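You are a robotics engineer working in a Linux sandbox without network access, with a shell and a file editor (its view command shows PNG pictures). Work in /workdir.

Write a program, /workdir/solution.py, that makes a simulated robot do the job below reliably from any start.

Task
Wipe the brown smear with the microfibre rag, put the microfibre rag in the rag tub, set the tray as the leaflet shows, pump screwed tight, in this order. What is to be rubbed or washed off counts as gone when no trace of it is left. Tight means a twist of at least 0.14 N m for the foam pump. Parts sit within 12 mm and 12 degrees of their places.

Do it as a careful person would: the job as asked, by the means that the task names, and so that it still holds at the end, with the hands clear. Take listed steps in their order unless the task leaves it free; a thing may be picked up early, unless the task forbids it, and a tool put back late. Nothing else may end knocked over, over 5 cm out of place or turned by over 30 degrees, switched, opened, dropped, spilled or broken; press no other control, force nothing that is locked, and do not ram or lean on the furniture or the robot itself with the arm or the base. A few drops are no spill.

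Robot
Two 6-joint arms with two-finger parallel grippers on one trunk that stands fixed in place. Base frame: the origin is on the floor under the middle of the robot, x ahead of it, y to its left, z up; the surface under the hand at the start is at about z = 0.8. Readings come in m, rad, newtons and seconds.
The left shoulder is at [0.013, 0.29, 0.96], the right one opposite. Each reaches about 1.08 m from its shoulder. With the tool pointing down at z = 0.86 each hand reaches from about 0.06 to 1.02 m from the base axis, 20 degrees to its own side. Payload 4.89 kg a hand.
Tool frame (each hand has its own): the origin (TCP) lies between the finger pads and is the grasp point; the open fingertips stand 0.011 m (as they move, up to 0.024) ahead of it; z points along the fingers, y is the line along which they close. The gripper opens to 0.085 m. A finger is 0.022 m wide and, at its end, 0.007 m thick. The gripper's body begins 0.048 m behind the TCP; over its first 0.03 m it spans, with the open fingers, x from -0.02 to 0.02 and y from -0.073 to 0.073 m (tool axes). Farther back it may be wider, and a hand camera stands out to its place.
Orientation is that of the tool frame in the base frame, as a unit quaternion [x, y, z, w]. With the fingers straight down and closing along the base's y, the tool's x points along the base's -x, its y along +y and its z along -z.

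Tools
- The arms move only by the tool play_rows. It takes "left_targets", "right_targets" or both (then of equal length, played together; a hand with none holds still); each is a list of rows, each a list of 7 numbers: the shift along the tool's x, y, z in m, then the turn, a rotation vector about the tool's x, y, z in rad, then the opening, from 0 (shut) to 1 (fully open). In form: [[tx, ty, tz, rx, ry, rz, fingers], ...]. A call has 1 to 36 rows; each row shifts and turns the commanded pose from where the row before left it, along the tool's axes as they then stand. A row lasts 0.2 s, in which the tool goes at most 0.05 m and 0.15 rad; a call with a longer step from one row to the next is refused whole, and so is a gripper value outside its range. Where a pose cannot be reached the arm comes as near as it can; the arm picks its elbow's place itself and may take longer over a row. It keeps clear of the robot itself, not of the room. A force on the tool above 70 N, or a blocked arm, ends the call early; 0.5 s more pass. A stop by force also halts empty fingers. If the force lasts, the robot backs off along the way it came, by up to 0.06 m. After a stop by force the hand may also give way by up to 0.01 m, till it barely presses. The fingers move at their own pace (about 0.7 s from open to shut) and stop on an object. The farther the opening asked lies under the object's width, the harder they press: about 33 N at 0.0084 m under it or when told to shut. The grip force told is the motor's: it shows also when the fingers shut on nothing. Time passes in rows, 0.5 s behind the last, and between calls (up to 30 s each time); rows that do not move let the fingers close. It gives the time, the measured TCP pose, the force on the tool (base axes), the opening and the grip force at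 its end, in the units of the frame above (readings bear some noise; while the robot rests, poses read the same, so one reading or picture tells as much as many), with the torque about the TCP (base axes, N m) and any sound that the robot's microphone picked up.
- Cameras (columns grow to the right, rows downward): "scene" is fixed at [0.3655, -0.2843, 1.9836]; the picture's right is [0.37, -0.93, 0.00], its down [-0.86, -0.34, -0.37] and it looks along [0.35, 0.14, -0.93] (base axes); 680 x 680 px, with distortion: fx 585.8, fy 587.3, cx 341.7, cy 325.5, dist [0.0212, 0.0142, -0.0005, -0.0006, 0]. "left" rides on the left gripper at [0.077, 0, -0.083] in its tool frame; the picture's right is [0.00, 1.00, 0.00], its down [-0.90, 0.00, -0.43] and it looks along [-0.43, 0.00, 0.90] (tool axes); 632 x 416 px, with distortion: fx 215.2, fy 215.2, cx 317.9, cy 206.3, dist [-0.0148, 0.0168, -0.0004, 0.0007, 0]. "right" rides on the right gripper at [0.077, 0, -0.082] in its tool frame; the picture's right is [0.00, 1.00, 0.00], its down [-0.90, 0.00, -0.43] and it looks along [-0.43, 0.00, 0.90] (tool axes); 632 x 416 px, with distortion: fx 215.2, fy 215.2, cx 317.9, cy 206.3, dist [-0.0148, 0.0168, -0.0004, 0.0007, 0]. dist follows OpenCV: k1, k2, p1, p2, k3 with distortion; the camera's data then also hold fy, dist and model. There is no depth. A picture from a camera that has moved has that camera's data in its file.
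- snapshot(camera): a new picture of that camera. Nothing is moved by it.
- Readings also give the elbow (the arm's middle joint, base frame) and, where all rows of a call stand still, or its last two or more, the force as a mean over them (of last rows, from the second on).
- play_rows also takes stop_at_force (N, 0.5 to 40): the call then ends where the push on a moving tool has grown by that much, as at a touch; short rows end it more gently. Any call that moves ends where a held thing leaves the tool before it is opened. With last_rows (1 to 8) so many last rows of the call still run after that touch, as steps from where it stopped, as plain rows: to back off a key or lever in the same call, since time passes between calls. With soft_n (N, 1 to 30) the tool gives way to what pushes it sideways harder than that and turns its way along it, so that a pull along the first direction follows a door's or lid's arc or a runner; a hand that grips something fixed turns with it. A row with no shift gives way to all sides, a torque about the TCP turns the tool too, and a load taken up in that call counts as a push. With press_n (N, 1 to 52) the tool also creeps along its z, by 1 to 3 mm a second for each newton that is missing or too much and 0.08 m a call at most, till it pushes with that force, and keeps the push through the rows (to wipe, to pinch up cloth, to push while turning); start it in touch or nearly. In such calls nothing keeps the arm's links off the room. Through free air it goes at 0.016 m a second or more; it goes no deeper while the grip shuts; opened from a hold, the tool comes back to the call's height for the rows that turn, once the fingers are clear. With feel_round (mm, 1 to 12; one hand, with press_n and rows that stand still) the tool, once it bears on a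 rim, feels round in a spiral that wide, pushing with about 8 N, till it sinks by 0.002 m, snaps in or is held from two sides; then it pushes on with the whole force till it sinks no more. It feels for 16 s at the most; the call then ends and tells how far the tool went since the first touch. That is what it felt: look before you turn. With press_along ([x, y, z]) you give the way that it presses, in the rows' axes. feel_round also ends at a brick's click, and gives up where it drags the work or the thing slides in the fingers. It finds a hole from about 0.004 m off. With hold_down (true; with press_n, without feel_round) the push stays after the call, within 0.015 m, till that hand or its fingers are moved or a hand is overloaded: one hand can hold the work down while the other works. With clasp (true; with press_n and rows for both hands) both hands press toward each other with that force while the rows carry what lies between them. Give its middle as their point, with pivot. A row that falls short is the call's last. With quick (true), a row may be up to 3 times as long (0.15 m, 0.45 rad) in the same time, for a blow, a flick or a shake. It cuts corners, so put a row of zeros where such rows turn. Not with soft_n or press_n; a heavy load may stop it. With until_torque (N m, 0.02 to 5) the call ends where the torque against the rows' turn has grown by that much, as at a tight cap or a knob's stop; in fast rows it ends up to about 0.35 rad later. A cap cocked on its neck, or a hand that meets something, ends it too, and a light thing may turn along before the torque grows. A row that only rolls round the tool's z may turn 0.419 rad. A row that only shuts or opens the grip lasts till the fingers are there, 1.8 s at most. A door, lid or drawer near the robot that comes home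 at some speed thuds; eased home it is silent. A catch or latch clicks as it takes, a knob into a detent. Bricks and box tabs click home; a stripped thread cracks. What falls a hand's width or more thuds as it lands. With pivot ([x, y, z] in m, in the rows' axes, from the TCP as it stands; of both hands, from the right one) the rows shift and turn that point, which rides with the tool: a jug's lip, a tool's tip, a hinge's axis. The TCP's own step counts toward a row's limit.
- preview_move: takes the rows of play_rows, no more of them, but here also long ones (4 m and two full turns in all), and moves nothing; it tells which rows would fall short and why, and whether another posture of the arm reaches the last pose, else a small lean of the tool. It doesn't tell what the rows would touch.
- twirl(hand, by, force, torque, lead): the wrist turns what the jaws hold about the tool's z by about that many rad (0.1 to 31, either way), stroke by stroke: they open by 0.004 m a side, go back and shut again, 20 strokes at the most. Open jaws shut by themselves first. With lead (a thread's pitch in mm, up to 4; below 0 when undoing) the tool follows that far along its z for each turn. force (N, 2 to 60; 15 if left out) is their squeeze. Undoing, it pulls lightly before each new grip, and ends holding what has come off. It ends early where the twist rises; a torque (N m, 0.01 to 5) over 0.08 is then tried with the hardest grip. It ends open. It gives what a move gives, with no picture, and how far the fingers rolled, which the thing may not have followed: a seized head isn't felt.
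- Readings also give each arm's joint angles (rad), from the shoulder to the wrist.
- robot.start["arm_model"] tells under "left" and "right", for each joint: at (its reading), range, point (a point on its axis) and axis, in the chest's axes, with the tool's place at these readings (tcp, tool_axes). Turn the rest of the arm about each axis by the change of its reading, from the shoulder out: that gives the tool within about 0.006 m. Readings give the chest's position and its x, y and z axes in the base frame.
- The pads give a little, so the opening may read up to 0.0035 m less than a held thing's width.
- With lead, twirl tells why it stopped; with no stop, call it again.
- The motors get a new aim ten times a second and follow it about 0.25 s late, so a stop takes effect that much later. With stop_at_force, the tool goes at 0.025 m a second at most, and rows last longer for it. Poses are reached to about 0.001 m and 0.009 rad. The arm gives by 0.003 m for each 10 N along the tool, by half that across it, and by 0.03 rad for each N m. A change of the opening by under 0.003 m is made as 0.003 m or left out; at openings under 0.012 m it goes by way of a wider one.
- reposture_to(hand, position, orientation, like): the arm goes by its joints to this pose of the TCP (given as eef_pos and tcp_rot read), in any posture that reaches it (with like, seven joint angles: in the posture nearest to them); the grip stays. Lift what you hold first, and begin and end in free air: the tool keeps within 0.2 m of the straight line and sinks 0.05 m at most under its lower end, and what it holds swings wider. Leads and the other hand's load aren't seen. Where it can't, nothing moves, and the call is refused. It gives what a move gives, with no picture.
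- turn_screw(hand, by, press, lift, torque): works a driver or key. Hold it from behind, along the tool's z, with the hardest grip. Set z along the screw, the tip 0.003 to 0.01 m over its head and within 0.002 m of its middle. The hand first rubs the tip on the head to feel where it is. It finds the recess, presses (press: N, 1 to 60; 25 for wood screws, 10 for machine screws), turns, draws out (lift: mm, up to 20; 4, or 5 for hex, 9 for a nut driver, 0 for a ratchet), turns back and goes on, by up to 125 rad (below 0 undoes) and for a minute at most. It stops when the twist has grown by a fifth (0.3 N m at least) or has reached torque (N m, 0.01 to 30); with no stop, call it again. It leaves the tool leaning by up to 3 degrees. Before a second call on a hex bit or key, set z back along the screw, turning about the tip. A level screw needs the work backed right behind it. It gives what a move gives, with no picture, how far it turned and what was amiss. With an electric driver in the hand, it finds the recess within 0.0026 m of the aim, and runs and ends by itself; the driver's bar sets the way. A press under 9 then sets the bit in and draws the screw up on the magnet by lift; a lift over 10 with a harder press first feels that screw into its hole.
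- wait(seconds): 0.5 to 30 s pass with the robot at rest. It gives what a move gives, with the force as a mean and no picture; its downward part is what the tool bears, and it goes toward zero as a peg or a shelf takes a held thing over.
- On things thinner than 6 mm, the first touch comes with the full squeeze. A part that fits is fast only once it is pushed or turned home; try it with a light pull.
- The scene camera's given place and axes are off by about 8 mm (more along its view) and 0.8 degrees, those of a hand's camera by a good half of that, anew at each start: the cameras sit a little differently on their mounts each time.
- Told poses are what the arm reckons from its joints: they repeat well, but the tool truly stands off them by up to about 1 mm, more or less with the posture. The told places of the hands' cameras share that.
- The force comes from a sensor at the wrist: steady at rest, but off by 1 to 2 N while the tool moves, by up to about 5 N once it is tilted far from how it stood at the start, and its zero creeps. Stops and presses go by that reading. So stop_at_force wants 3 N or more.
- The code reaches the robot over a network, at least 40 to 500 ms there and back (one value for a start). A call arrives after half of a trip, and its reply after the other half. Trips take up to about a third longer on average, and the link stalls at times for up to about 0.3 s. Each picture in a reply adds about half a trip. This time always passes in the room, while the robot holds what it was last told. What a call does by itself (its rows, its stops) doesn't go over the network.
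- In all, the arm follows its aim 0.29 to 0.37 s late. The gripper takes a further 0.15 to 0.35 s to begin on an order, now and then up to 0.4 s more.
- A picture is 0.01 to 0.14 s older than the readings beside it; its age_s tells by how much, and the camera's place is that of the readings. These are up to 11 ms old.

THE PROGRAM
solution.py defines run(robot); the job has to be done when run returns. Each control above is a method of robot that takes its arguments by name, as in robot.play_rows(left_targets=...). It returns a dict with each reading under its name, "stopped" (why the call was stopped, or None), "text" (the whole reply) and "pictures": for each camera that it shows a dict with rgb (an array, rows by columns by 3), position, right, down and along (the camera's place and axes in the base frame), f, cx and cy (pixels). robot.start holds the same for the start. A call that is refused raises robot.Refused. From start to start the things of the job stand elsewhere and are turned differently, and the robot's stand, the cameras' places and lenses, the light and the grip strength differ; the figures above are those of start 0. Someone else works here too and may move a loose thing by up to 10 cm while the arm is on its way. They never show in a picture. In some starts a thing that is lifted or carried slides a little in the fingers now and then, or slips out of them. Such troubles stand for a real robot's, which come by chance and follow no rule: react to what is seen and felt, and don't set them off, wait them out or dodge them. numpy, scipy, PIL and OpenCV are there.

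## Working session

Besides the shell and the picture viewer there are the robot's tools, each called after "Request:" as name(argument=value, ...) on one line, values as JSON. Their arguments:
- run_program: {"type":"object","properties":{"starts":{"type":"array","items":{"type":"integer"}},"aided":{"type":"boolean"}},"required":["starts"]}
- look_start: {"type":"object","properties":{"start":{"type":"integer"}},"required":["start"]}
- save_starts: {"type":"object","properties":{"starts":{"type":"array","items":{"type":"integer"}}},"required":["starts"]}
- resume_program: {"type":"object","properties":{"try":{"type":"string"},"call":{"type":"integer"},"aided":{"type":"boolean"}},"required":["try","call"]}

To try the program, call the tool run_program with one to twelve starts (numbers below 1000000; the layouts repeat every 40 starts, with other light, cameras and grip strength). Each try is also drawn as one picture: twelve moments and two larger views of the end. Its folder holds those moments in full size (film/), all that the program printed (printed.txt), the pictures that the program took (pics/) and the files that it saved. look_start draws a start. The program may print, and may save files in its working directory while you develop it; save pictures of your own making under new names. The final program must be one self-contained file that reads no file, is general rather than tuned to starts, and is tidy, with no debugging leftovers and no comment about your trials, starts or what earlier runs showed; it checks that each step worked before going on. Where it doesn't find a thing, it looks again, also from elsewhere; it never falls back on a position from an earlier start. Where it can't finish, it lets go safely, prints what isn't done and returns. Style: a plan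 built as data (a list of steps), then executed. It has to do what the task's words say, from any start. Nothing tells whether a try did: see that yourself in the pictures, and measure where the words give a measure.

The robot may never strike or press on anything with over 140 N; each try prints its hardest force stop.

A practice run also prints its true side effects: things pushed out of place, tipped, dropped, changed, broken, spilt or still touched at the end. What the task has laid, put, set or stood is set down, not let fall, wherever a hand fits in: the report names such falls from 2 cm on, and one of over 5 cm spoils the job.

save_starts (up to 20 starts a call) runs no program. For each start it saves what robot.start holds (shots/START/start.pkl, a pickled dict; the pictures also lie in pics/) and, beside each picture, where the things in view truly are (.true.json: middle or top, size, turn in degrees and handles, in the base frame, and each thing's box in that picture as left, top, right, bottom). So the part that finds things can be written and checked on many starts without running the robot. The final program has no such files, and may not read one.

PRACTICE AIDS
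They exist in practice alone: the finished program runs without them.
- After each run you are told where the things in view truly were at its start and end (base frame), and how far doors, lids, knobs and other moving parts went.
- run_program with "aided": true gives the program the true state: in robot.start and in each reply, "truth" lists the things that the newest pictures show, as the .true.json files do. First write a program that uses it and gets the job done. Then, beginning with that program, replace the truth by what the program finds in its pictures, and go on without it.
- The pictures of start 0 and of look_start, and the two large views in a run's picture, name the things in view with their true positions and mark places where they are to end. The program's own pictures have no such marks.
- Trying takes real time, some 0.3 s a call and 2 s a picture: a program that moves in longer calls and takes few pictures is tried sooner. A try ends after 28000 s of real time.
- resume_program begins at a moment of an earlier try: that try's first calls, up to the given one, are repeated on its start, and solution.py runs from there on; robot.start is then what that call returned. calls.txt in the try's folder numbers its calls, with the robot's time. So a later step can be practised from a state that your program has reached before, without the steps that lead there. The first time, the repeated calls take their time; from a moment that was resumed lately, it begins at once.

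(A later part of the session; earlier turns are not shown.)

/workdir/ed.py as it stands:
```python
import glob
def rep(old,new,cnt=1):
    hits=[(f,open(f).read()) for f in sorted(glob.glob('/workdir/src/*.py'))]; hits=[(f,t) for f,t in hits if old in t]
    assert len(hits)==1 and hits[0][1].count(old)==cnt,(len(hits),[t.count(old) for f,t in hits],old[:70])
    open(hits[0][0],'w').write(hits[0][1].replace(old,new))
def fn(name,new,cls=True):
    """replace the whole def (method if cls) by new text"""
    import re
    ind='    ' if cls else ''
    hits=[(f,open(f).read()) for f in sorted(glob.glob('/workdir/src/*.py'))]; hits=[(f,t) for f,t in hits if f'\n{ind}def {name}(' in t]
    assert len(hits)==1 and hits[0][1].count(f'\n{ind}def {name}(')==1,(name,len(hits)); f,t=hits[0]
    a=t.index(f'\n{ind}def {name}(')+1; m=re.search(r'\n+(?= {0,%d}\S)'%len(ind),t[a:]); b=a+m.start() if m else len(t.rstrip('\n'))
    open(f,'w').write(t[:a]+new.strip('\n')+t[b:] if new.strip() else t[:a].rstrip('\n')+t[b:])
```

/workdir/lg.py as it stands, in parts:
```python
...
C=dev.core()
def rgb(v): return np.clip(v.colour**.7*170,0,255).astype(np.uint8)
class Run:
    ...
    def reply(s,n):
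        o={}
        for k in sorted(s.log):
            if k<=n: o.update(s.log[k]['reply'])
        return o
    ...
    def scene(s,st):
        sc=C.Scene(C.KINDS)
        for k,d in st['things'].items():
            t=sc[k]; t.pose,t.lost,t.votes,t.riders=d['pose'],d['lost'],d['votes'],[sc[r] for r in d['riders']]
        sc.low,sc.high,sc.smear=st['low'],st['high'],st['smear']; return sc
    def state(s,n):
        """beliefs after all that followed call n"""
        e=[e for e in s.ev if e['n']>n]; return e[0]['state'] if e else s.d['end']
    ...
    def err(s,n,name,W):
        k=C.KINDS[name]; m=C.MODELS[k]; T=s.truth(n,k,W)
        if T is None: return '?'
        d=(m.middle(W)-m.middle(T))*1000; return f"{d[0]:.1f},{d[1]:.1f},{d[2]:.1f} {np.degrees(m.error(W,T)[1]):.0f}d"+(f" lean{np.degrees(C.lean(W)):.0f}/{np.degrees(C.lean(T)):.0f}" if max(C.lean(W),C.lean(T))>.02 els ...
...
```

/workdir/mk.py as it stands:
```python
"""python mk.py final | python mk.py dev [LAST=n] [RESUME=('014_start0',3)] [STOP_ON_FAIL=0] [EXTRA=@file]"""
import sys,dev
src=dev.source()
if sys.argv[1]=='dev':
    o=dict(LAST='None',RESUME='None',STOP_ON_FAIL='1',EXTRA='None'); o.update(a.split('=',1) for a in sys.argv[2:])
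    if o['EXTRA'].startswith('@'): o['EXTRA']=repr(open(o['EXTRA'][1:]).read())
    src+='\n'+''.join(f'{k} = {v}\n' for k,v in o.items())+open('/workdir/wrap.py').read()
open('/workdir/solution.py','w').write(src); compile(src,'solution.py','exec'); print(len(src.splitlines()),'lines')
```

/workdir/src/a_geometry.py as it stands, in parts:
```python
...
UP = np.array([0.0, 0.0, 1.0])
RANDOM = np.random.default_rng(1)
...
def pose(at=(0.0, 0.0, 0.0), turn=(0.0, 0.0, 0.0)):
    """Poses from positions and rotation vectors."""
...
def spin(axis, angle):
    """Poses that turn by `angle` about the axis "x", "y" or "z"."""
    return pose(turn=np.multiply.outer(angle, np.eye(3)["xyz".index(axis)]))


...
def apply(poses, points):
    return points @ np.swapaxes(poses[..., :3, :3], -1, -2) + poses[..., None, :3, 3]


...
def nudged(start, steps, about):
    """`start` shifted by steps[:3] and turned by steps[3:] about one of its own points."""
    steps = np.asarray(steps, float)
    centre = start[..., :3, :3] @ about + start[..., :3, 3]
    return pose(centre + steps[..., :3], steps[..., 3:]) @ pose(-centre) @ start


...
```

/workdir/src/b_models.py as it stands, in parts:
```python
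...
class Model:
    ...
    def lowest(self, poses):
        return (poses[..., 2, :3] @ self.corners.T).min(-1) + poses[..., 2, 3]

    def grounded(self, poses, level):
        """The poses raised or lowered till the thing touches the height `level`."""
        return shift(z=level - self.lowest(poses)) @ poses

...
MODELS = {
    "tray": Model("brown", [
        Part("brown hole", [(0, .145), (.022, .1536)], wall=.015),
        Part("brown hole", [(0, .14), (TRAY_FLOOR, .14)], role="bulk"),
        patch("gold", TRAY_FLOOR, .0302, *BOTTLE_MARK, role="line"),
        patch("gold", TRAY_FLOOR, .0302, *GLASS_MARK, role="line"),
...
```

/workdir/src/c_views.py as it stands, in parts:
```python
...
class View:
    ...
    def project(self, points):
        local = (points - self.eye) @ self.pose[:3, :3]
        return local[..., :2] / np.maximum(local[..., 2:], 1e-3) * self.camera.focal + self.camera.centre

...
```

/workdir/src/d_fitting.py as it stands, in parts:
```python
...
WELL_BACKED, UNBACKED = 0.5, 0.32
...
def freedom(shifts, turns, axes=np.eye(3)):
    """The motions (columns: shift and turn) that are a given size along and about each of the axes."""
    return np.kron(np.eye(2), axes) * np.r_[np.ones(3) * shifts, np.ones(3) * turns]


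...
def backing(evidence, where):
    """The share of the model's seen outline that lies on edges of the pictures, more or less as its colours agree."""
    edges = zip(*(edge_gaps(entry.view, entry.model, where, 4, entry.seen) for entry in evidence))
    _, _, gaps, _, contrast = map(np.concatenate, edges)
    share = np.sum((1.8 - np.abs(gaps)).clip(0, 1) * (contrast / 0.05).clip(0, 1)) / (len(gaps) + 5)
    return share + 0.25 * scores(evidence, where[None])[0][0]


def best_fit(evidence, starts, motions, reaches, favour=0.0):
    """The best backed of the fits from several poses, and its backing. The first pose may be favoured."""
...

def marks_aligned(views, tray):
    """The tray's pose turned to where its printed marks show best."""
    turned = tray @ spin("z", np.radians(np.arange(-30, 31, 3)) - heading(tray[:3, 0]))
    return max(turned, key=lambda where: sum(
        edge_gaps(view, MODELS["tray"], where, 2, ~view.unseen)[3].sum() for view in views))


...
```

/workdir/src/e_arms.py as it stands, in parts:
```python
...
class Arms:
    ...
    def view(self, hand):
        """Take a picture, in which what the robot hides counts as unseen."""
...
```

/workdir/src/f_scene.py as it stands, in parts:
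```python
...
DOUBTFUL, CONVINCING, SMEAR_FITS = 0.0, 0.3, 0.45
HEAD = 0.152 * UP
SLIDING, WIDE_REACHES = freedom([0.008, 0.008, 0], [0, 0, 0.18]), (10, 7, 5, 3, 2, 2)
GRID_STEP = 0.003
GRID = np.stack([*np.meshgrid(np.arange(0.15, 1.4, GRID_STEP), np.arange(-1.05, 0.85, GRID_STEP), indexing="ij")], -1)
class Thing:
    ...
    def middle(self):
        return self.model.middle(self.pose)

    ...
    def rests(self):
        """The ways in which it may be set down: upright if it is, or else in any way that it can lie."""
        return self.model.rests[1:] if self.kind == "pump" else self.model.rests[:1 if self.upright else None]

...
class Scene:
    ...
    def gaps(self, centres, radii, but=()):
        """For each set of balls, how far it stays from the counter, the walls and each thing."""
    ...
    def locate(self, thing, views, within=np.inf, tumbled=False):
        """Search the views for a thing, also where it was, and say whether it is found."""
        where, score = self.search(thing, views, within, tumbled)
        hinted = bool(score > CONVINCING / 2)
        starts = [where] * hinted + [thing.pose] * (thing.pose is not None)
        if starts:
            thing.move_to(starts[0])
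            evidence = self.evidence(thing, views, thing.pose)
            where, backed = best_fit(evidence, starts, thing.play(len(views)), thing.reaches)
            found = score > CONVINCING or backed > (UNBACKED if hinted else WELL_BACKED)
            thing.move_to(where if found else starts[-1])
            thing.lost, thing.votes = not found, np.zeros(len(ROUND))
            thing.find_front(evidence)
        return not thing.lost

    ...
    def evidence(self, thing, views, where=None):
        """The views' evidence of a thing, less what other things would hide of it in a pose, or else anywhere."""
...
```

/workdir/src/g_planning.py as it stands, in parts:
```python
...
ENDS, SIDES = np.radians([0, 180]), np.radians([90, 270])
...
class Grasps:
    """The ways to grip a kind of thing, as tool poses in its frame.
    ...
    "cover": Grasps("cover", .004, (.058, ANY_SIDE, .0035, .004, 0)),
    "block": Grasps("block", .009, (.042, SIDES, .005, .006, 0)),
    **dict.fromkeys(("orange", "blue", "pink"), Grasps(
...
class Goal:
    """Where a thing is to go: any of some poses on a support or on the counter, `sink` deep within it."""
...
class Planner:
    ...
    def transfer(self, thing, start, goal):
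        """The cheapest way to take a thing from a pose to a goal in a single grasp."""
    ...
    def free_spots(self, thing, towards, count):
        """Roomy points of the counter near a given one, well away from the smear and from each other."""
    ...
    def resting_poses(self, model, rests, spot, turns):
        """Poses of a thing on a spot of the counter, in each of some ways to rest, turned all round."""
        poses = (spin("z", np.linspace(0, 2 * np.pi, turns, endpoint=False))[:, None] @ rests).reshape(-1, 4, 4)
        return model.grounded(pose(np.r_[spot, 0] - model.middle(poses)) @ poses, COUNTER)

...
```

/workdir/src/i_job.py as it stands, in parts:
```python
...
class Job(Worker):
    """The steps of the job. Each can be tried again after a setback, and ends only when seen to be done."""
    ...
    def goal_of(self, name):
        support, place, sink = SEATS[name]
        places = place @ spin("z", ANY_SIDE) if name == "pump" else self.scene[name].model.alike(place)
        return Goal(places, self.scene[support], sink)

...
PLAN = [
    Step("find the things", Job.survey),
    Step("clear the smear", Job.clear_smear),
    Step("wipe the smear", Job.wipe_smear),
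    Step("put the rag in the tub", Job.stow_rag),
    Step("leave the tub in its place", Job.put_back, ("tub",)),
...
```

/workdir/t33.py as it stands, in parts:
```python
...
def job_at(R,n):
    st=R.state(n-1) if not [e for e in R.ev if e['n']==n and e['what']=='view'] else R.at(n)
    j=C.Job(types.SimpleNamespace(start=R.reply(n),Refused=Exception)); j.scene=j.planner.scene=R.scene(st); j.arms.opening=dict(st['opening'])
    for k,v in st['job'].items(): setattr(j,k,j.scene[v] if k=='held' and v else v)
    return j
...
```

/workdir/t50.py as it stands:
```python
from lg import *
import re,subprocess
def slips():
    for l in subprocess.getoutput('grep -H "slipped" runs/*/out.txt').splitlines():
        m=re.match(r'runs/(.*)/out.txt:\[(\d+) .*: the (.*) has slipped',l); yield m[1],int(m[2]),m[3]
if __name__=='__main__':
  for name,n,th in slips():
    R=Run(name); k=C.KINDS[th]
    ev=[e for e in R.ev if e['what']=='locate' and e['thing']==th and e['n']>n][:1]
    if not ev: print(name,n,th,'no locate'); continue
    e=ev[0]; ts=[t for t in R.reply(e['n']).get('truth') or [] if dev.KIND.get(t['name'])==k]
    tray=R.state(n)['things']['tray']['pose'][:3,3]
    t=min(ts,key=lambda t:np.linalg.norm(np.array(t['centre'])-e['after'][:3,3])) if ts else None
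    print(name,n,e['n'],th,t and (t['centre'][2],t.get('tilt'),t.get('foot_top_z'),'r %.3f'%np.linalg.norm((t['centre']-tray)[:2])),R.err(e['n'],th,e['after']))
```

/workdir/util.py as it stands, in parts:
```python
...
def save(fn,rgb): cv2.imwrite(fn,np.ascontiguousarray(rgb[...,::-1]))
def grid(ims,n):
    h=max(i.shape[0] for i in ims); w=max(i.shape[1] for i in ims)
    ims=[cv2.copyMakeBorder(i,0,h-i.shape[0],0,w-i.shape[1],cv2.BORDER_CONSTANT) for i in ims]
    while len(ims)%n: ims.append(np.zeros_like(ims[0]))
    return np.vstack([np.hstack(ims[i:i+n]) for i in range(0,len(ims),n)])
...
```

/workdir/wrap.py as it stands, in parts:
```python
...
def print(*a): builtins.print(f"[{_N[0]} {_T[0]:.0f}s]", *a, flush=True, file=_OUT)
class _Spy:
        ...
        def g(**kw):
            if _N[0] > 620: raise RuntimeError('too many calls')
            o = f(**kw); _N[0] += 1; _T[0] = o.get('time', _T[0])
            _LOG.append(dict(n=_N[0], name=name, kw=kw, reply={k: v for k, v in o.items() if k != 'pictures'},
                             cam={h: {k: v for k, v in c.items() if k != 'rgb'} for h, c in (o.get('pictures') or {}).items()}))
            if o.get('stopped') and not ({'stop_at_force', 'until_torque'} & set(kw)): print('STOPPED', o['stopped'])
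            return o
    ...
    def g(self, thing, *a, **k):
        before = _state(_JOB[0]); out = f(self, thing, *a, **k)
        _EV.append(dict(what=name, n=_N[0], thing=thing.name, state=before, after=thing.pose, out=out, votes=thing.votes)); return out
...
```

```bash
cd /workdir && export OMP_NUM_THREADS=1 && cat > t51.py <<'E'
from t50 import *
import time
def propped(evidence, flat, reaches):
    model = evidence[0].model
    tilts = C.RANDOM.normal(size=(30, 6)) @ C.freedom([0.004, 0.004, 0], [0.2, 0.2, 0.05]).T
    starts = model.grounded(C.nudged(flat, tilts, model.centre), model.lowest(flat))
    return C.best_fit(evidence, starts, C.freedom(0.004, 0.1), reaches)
for name,n,th in slips():
    if name<'022' or th=='pump': continue
    R=Run(name)
    ev=[e for e in R.ev if e['what']=='locate' and e['thing']==th and e['n']>n][:1]
    if not ev: continue
    e=ev[0]; ns=[m for m in sorted(R.log) if R.log[m]['name']=='snapshot' and m<=e['n']][-3:]
    try: vs=[R.view(m) for m in ns]
    except Exception as x: print(name,'no views',x); continue
    sc=R.scene(e['state']); t=sc[th]; t.pose=e['after']; t0=time.time()
    E=sc.evidence(t,vs,t.pose); b0=C.backing(E,t.pose); W,b=propped(E,t.pose,t.reaches)
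    print(name,th,'flat %.2f lean %.2f'%(b0,b),'tilt change %.0f'%np.degrees(np.arccos((W[2,:3]@t.pose[2,:3]).clip(-1,1))),'dz %.1f'%(1000*(t.model.middle(W)-t.middle)[2]),'low %.4f'%t.model.lowest(W),R.err(e['n'],th,W),'%.1fs'%(time.time()-t0))
E
python t51.py
```

```text
022_start27 block flat 1.13 lean 0.61 tilt change 6 dz 4.6 low 0.7984 -1.1,2.4,4.6 6d lean6/0 2.6s
023_start22 bottle flat 1.01 lean 1.02 tilt change 6 dz -0.6 low 0.7991 0.3,-1.2,0.6 90d lean90/0 0.3s
024_start1008 block flat 1.05 lean 0.62 tilt change 5 dz 6.2 low 0.8019 2.3,-3.8,6.2 5d lean5/0 2.4s
024_start1015 dish flat 0.99 lean 0.94 tilt change 9 dz 2.4 low 0.7979 -0.0,-1.4,2.4 9d lean9/0 0.1s
024_start1015 soap flat 1.17 lean 0.95 tilt change 5 dz 2.2 low 0.7999 1.5,-1.9,2.2 5d lean5/0 0.1s
026_start1030 soap flat 0.91 lean 0.88 tilt change 7 dz 0.2 low 0.7976 -0.3,-0.1,0.2 7d lean7/0 0.0s
027_start1009 soap flat 1.03 lean 0.97 tilt change 1 dz -1.4 low 0.7982 -0.9,-1.3,-1.4 2d 0.0s
028_start1052 soap flat 1.07 lean 1.02 tilt change 2 dz -0.0 low 0.7992 0.0,-0.2,-0.0 2d lean2/0 0.0s
028_start1062 right glass flat 0.95 lean 0.80 tilt change 1 dz 0.7 low 0.8002 1.0,-0.2,0.2 1d lean1/0 0.7s
028_start1062 blue miniature flat 0.95 lean 0.92 tilt change 11 dz -0.7 low 0.7988 0.9,2.0,-1.3 94d lean91/0 0.1s
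031_start1204 dish flat 1.03 lean 1.02 tilt change 3 dz 0.4 low 0.7989 -0.2,0.6,0.4 3d lean3/0 0.1s
031_start1204 right glass flat 1.00 lean 0.91 tilt change 2 dz 0.7 low 0.8000 0.0,-0.5,0.2 2d lean2/0 0.2s
031_start1204 left glass flat 0.92 lean 0.91 tilt change 9 dz 0.4 low 0.8001 -0.4,0.5,-0.6 88d lean88/0 0.1s
031_start1213 bottle flat 0.83 lean 0.84 tilt change 1 dz 0.9 low 0.8006 -0.7,0.4,1.4 2d 0.8s
035_start1220 bottle flat 0.54 lean 0.63 tilt change 4 dz 1.3 low 0.7998 -1.2,0.3,1.8 12d lean4/0 0.9s
035_start1223 dish flat 1.04 lean 0.95 tilt change 2 dz 1.9 low 0.8008 -0.8,-0.5,1.9 2d lean2/0 0.2s
035_start1223 soap flat 1.08 lean 1.12 tilt change 3 dz 1.0 low 0.8005 0.6,1.0,0.9 87d lean87/0 0.1s
036_start1225 right glass flat 1.02 lean 0.59 tilt change 4 dz 2.1 low 0.8007 1.9,1.8,1.6 4d lean4/0 0.7s
036_start1229 block flat 0.36 lean 1.02 tilt change 14 dz 12.1 low 0.8046 0.2,0.6,0.1 14d lean14/0 1.6s
036_start1231 soap flat 1.12 lean 0.98 tilt change 6 dz 0.8 low 0.7980 0.1,0.9,0.8 6d lean6/0 0.0s
036_start1237 bottle flat 0.83 lean 0.78 tilt change 1 dz 0.7 low 0.8004 -0.7,-0.3,1.2 1d 0.9s
```

```bash
cd /workdir && export OMP_NUM_THREADS=1 && python - <<'E'
from ed import *
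rep('''def marks_aligned(views, tray):''','''def propped(evidence, flat, backed, reaches):
    """A thing's pose and backing when it is let lean on something, if that fits clearly better than lying flat."""
    model = evidence[0].model
    tilts = RANDOM.normal(size=(40, 6)) @ freedom([0.004, 0.004, 0], [0.2, 0.2, 0.05]).T
    levels = model.lowest(flat) + 0.025 * RANDOM.random(len(tilts)) ** 4
    starts = model.grounded(nudged(flat, tilts, model.centre), levels)
    where, better = best_fit(evidence, starts, freedom(0.004, 0.1), reaches)
    return (where, better) if better > max(backed + 0.15, WELL_BACKED) else (flat, backed)


def marks_aligned(views, tray):''')
rep('''            found = score > CONVINCING or backed >''','''            if tumbled and len(views) > 1 and thing.kind in LIGHT_KINDS and backed < 0.8:
                where, backed = propped(evidence, where, backed, thing.reaches)
            found = score > CONVINCING or backed >''')
rep('''HEAD = 0.152 * UP
''','''HEAD = 0.152 * UP
LIGHT_KINDS = MODELS.keys() - {"tray", "tub", "leaflet", "stand", "pump"}
''')
rep('''    "block": Grasps("block", .009, (.042, SIDES, .005, .006, 0)),''','''    "block": Grasps("block", .009, (.042, SIDES, .005, .006, 0), (.042, SIDES, .014, .004, 2)),''')
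E
cat > t52.py <<'E'
from t33 import *
import collections
rng=np.random.default_rng(0)
R=Run('036_start1225'); steps=dict(R.d['steps'])
for k,st in enumerate(C.PLAN):
    if st.action is not C.Job.seat or st.arguments[0] in ('left glass','left cover','pink miniature','orange miniature'): continue
    th=st.arguments[0]; n=steps[k]['n']+1; j=job_at(R,n); j.scene=j.planner.scene=sc=R.scene(steps[k]); t=sc[th]; tray=sc['tray']
    bad=[];tot=0
    while tot<40:
        r=.23*np.sqrt(rng.random()); a=rng.uniform(0,6.28); spot=tray.middle[:2]+r*np.array([np.cos(a),np.sin(a)])
        rest=t.model.rests[-1 if t.kind in('bottle','glass','blue') else 0]
        W=C.spin('z',rng.uniform(0,6.28))@rest; W=C.pose(np.r_[spot,0]-t.model.middle(W))@W; W=t.model.grounded(W,C.COUNTER+.0045*(r<.14))
        pts=C.apply(W,np.vstack([t.model.corners,t.model.points]))
        if sc.gaps(pts,0.,[t]).min()<-1e-4: continue
        tot+=1; t.pose=W; g=j.goal_of(th)
        tr=j.planner.transfer(t,W,C.Goal(j.planner.resting_poses(t.model,t.rests,next(j.planner.free_spots(t,t.middle,1)),8)))
        if np.isinf(tr.cost): bad.append(round(r,3))
    print(th,len(bad),'/',tot,sorted(bad),flush=True)
E
time python t52.py
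```

```text
bottle 0 / 40 []
dish 4 / 40 [np.float64(0.2), np.float64(0.212), np.float64(0.212), np.float64(0.213)]
soap 2 / 40 [np.float64(0.1), np.float64(0.217)]
right glass 3 / 40 [np.float64(0.191), np.float64(0.215), np.float64(0.23)]
right cover 1 / 40 [np.float64(0.099)]
block 4 / 40 [np.float64(0.176), np.float64(0.187), np.float64(0.187), np.float64(0.221)]
blue miniature 6 / 40 [np.float64(0.095), np.float64(0.139), np.float64(0.171), np.float64(0.172), np.float64(0.176), np.float64(0.177)]
real	0m30.213s
user	0m29.719s
sys	0m0.484s
```

```bash
cd /workdir && export OMP_NUM_THREADS=1 && python - <<'E'
from lg import *
R=Run('036_start1229'); print([(k,C.PLAN[k].purpose[:22] if k<len(C.PLAN) else '',s['n']) for k,s in R.d['steps']][14:20])
E
grep -n "" runs/036_start1229/calls.txt | sed -n '283,287p' | cut -c1-150
```

```text
[(14, 'put the right cover in', 252), (15, 'put the left cover in ', 269), (16, 'put the block in its p', 285), (17, 'put the orange miniatu', 299), (18, 'put the blue miniature', 299), (19, 'put the pink miniature', 299)]
283:283 612.7 s play_rows
284:284 614.2 s play_rows
285:285 614.3 s snapshot
286:286 619.4 s play_rows
287:287 619.4 s snapshot
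```

```bash
cd /workdir && python mk.py dev STOP_ON_FAIL=0 "RESUME=('036_start1229',16)"
```

```text
2320 lines
```

Request:
resume_program(try="036_start1229", call=285, aided=true)

```text
start 1229: the program ran to its end; ended at 769 s after 81 calls; force stops 0; side effects: none; picture: runs/037_start1229/film.png
truly, at the start (base frame, m): microfibre rag middle [0.712, -0.067, 0.807], its own corners [[0.607, -0.026, 0.805], [0.604, -0.038, 0.808], [0.801, -0.012, 0.807], [0.806, -0.01, 0.805]], 53% lying open; brown smear middle [0.628, 0.185, 0.8], turned -90.0 degrees; tub top [0.626, 0.303, 0.804], turned -83.0 degrees; guest tray middle [0.716, -0.068, 0.812], turned -92.0 degrees; foam wash bottle middle [0.814, -0.414, 0.862], turned 77.0 degrees; miniature block middle [0.474, -0.325, 0.812], turned -50.0 degrees; body lotion miniature middle [0.654, -0.495, 0.841], turned 95.0 degrees; mouth rinse miniature middle [1.005, -0.434, 0.841], turned -179.0 degrees; face gel miniature middle [0.591, -0.36, 0.841], turned -135.0 degrees; tooth glass middle [0.942, 0.176, 0.843], turned 122.0 degrees; glass cover middle [0.595, 0.152, 0.808], turned 171.0 degrees; tooth glass middle [0.842, 0.213, 0.843], turned -93.0 degrees; glass cover middle [0.692, 0.159, 0.808], turned 20.0 degrees; china dish middle [0.565, -0.575, 0.808], turned 95.0 degrees; guest soap middle [0.782, -0.586, 0.811], turned 46.0 degrees; foam pump middle [0.907, -0.519, 0.811], turned 167.0 degrees
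truly, at the end (base frame, m): microfibre rag middle [0.627, 0.307, 0.819], its own corners [[0.608, 0.336, 0.805], [0.584, 0.335, 0.805], [0.685, 0.35, 0.805], [0.668, 0.351, 0.808]], 27% lying open; brown smear middle [0.628, 0.185, 0.8], turned -90.0 degrees; tub top [0.625, 0.309, 0.804], turned -83.0 degrees; guest tray middle [0.716, -0.067, 0.812], turned -92.0 degrees; foam wash bottle middle [0.801, -0.068, 0.866], turned -93.0 degrees; miniature block middle [0.637, -0.065, 0.816], turned -92.0 degrees; body lotion miniature middle [0.639, -0.024, 0.85], turned -91.0 degrees; mouth rinse miniature middle [0.638, -0.064, 0.85], turned -90.0 degrees; face gel miniature middle [0.635, -0.105, 0.85], turned -91.0 degrees; tooth glass middle [0.738, 0.022, 0.847], turned 54.0 degrees; glass cover middle [0.738, 0.021, 0.884], turned 144.0 degrees; tooth glass middle [0.731, -0.157, 0.847], turned -109.0 degrees; glass cover middle [0.731, -0.157, 0.884], turned -12.0 degrees; china dish middle [0.717, -0.067, 0.812], turned 88.0 degrees; guest soap middle [0.718, -0.068, 0.819], turned 87.0 degrees; foam pump middle [0.793, -0.068, 0.904], turned -91.0 degrees
```

```bash
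cd /workdir && export OMP_NUM_THREADS=1 && cat runs/037_start1229/out.txt | cut -c1-130; python - <<'E'
from lg import *
for d in sorted(glob.glob('runs/03[0156]*/log.pkl')+glob.glob('runs/029*/log.pkl')):
    R=Run(d.split('/')[1]); st=dict(R.d['steps']); n0=st[3]['n'] if 3 in st else 0
    ns=[n for n in sorted(R.log) if R.log[n]['reply'].get('truth')]
    seen=[n for n in ns if any('smear' in t['name'] for t in R.log[n]['reply']['truth'])]
    print(R.name,'wiped at',n0,'last seen',seen[-1], '<<<' if seen[-1]>n0 else '',end=' | ')
E
```

```text
[287 618s] take block right cost 0.25 w 0.042 tilt 0 roll 0.8 to the tray
[293 630s] STOPPED stopped in row 10 (right hand): the held thing left the tool; the commanded pose is now the measured one
[293 630s] setback (put the block in its place): the block has slipped out of the fingers
[297 638s] the block is 0.075 m from where it was
[301 652s] take block right cost 0.70 w 0.042 tilt 9 roll 1.7 to the tray
[313 669s] done: put the block in its place
[317 675s] take orange miniature right cost 0.14 w 0.027 tilt 0 roll 0.9 to the block
[329 698s] done: put the orange miniature in its place
[333 710s] take blue miniature right cost 0.85 w 0.027 tilt 20 roll 2.7 to the block
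[345 732s] done: put the blue miniature in its place
[349 739s] take pink miniature right cost 0.08 w 0.027 tilt 0 roll 1.9 to the block
[361 759s] done: put the pink miniature in its place
[365 764s] done: check the tray
[366 769s] done: clear the hands
[366 769s] NOT DONE [] real 130 cpu 18
029_start1040 wiped at 72 last seen 338 <<< | 029_start1041 wiped at 83 last seen 470 <<< | 029_start1045 wiped at 73 last seen 336 <<< | 029_start1047 wiped at 88 last seen 361 <<< | 029_start1050 wiped at 80 last seen 343 <<< | 029_start1057 wiped at 61 last seen 331 <<< | 029_start1067 wiped at 72 last seen 379 <<< | 029_start1072 wiped at 72 last seen 363 <<< | 030_start1079 wiped at 80 last seen 392 <<< | 030_start1081 wiped at 73 last seen 361 <<< | 030_start1083 wiped at 77 last seen 366 <<< | 030_start1086 wiped at 81 last seen 356 <<< | 030_start1106 wiped at 73 last seen 343 <<< | 030_start1108 wiped at 85 last seen 375 <<< | 030_start1112 wiped at 73 last seen 352 <<< | 030_start1114 wiped at 88 last seen 366 <<< | 031_start1204 wiped at 73 last seen 396 <<< | 031_start1208 wiped at 72 last seen 332 <<< | 031_start1211 wiped at 73 last seen 347 <<< | 031_start1213 wiped at 72 last seen 325 <<< | 031_start1215 wiped at 72 last seen 332 <<< | 031_start1219 wiped at 80 last seen 341 <<< | 031_start1224 wiped at 75 last seen 334 <<< | 031_start1239 wiped at 73 last seen 352 <<< | 035_start1213 wiped at 81 last seen 343 <<< | 035_start1214 wiped at 88 last seen 347 <<< | 035_start1216 wiped at 73 last seen 344 <<< | 035_start1218 wiped at 72 last seen 339 <<< | 035_start1220 wiped at 72 last seen 378 <<< | 035_start1223 wiped at 74 last seen 369 <<< | 035_start1227 wiped at 72 last seen 319 <<< | 035_start1236 wiped at 72 last seen 335 <<< | 036_start1225 wiped at 72 last seen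 348 <<< | 036_start1227 wiped at 73 last seen 336 <<< | 036_start1229 wiped at 88 last seen 316 <<< | 036_start1230 wiped at 72 last seen 335 <<< | 036_start1231 wiped at 94 last seen 377 <<< | 036_start1233 wiped at 87 last seen 347 <<< | 036_start1235 wiped at 93 last seen 372 <<< | 036_start1237 wiped at 72 last seen 358 <<< | 
```

```bash
cd /workdir && ls runs/036_start1229 runs/037_start1229 runs/037_start1229/film; cat runs/036_start1229/out.txt | grep -v "\] take" | head -20 | cut -c1-140
```

```text
runs/036_start1229:
calls.txt
film
film.png
log.pkl
out.txt
pics
printed.txt
solution.py

runs/037_start1229:
calls.txt
film
film.png
log.pkl
out.txt
pics
printed.txt
solution.py

runs/037_start1229/film:
00_0s.png
01_27s.png
02_83s.png
03_110s.png
04_141s.png
05_186s.png
06_252s.png
07_326s.png
08_409s.png
09_511s.png
10_633s.png
11_769s.png
[23 45s] done: find the things
[70 148s] done: clear the smear
[88 217s] done: wipe the smear
[97 232s] done: put the rag in the tub
[103 246s] done: leave the tub in its place
[103 246s] done: leave the tray in its place
[120 279s] done: stand the bottle on the tray
[143 326s] done: put the pump in the bottle
[191 443s] the pump is tight after 9.5 rad, under a twist of 0.45 N m
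[194 452s] done: screw the pump tight
[194 452s] done: put the bottle in its place
[209 478s] done: put the dish in its place
[223 504s] done: put the soap in its place
[238 532s] done: put the right glass in its place
[252 556s] done: put the left glass in its place
[269 588s] done: put the right cover in its place
[285 614s] done: put the left cover in its place
[293 631s] STOPPED stopped in row 10 (right hand): the held thing left the tool; the commanded pose is now the measured one
[293 631s] setback (put the block in its place): the block has slipped out of the fingers
[295 635s] the block is 0.066 m from where it was
```

View /workdir/runs/037_start1229/film.png

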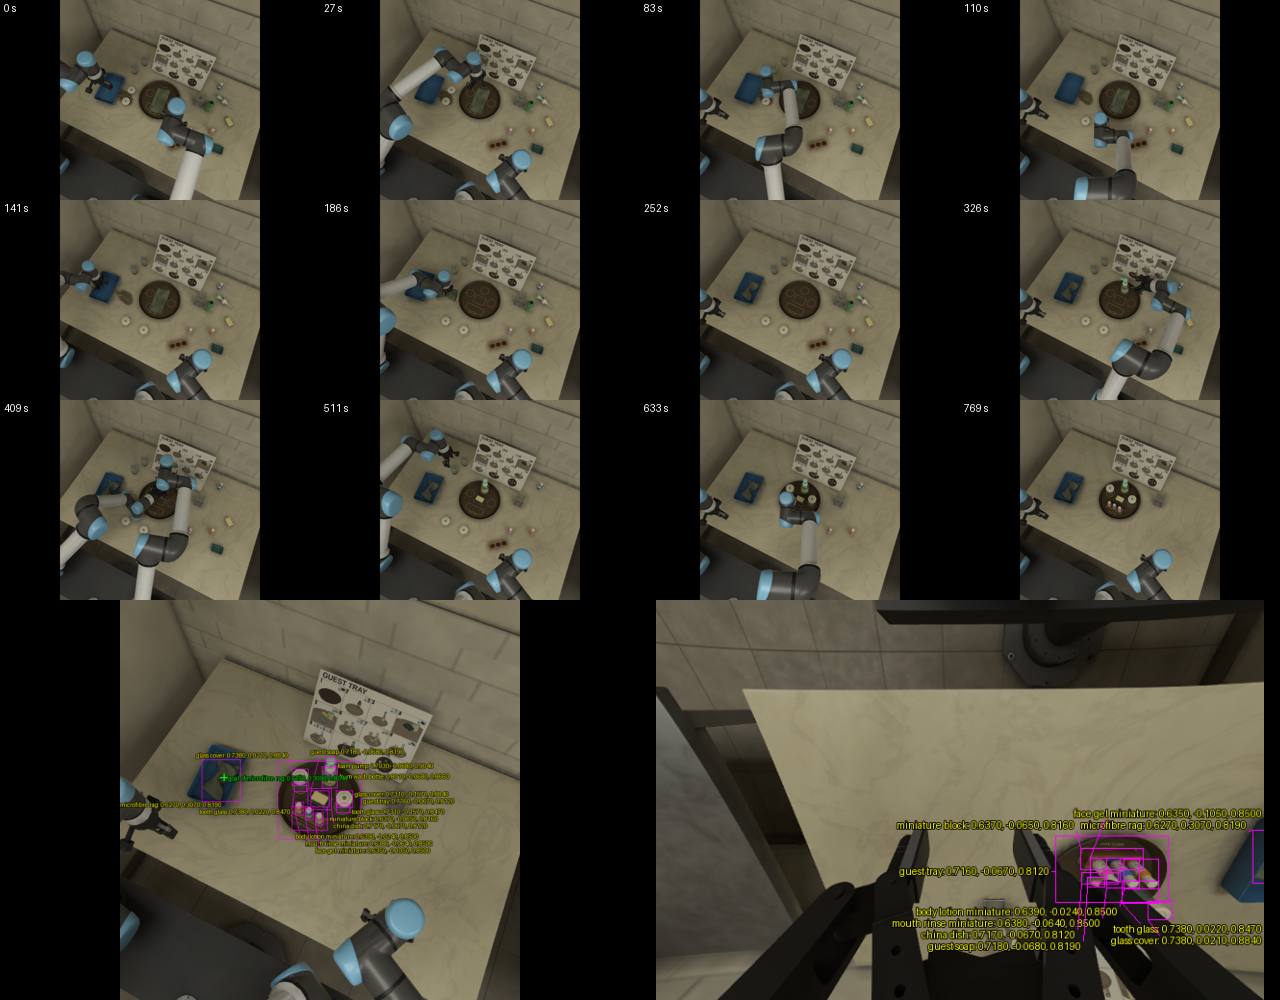

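```bash
cd /workdir && export OMP_NUM_THREADS=1 && python - <<'E'
from lg import *
R=Run('036_start1229')
ns=[n for n in sorted(R.log) if R.log[n]['name']=='snapshot' and 55<n<106]; print(ns)
sm=R.state(70)['smear'].mean(0)
ims=[]
for n in [ns[1]]+[n for n in ns if n>80][:5]:
    v=R.view(n); g=np.stack(np.meshgrid(np.linspace(.12,-.12,300),np.linspace(.15,-.15,375),indexing='ij'),-1)+sm
    P=np.concatenate([g,np.full(g.shape[:2]+(1,),.8)],-1); px=v.project(P).astype(np.float32)
    im=cv2.remap(rgb(v),px[...,0],px[...,1],cv2.INTER_CUBIC); cv2.putText(im,str(n),(4,16),0,.55,(255,0,0),2); ims.append(im)
save('v/a.png',grid(ims,3))
for n in (70,88,100,300): print([t for t in R.reply(n)['truth'] if 'smear' in t['name']])
E
```

```text
[56, 60, 62, 64, 68, 70, 72, 88, 90, 97, 99, 103]
[{'name': 'brown smear', 'centre': [0.628, 0.185, 0.8], 'size': [0.17, 0.105, 0.001], 'yaw': -90.0, 'tilt': 0, 'foot_top_z': [0.8, 0.801]}]
[{'name': 'brown smear', 'centre': [0.628, 0.185, 0.8], 'size': [0.17, 0.105, 0.001], 'yaw': -90.0, 'tilt': 0, 'foot_top_z': [0.8, 0.801]}]
[{'name': 'brown smear', 'centre': [0.628, 0.185, 0.8], 'size': [0.17, 0.105, 0.001], 'yaw': -90.0, 'tilt': 0, 'foot_top_z': [0.8, 0.801]}]
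[{'name': 'brown smear', 'centre': [0.628, 0.185, 0.8], 'size': [0.17, 0.105, 0.001], 'yaw': -90.0, 'tilt': 0, 'foot_top_z': [0.8, 0.801]}]
```

View /workdir/v/a.png

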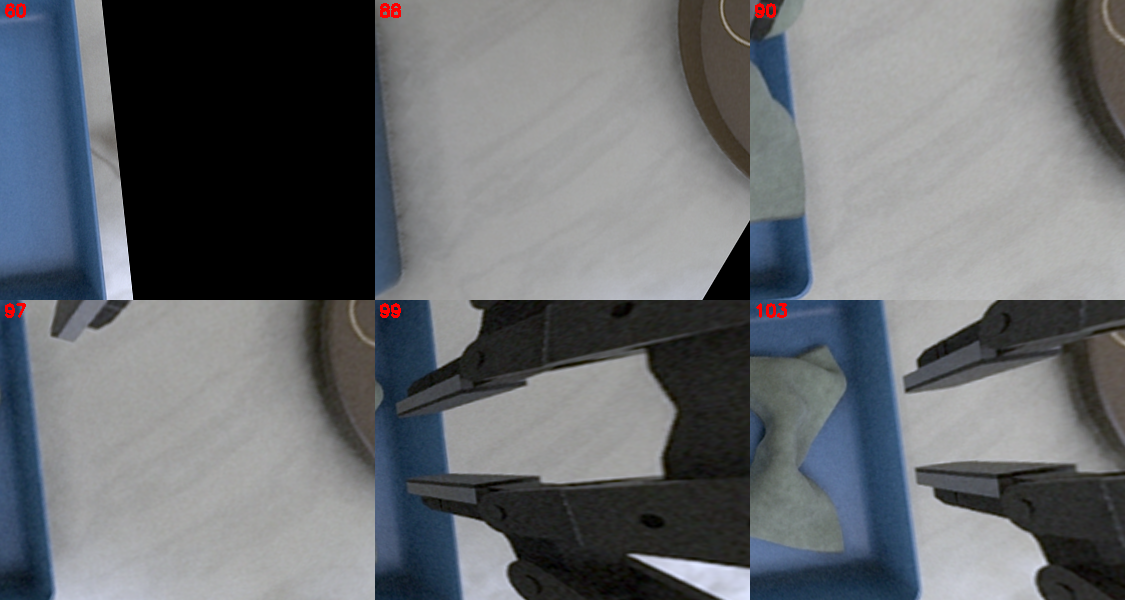

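```bash
cd /workdir && python mk.py dev STOP_ON_FAIL=0
```

```text
2320 lines
```

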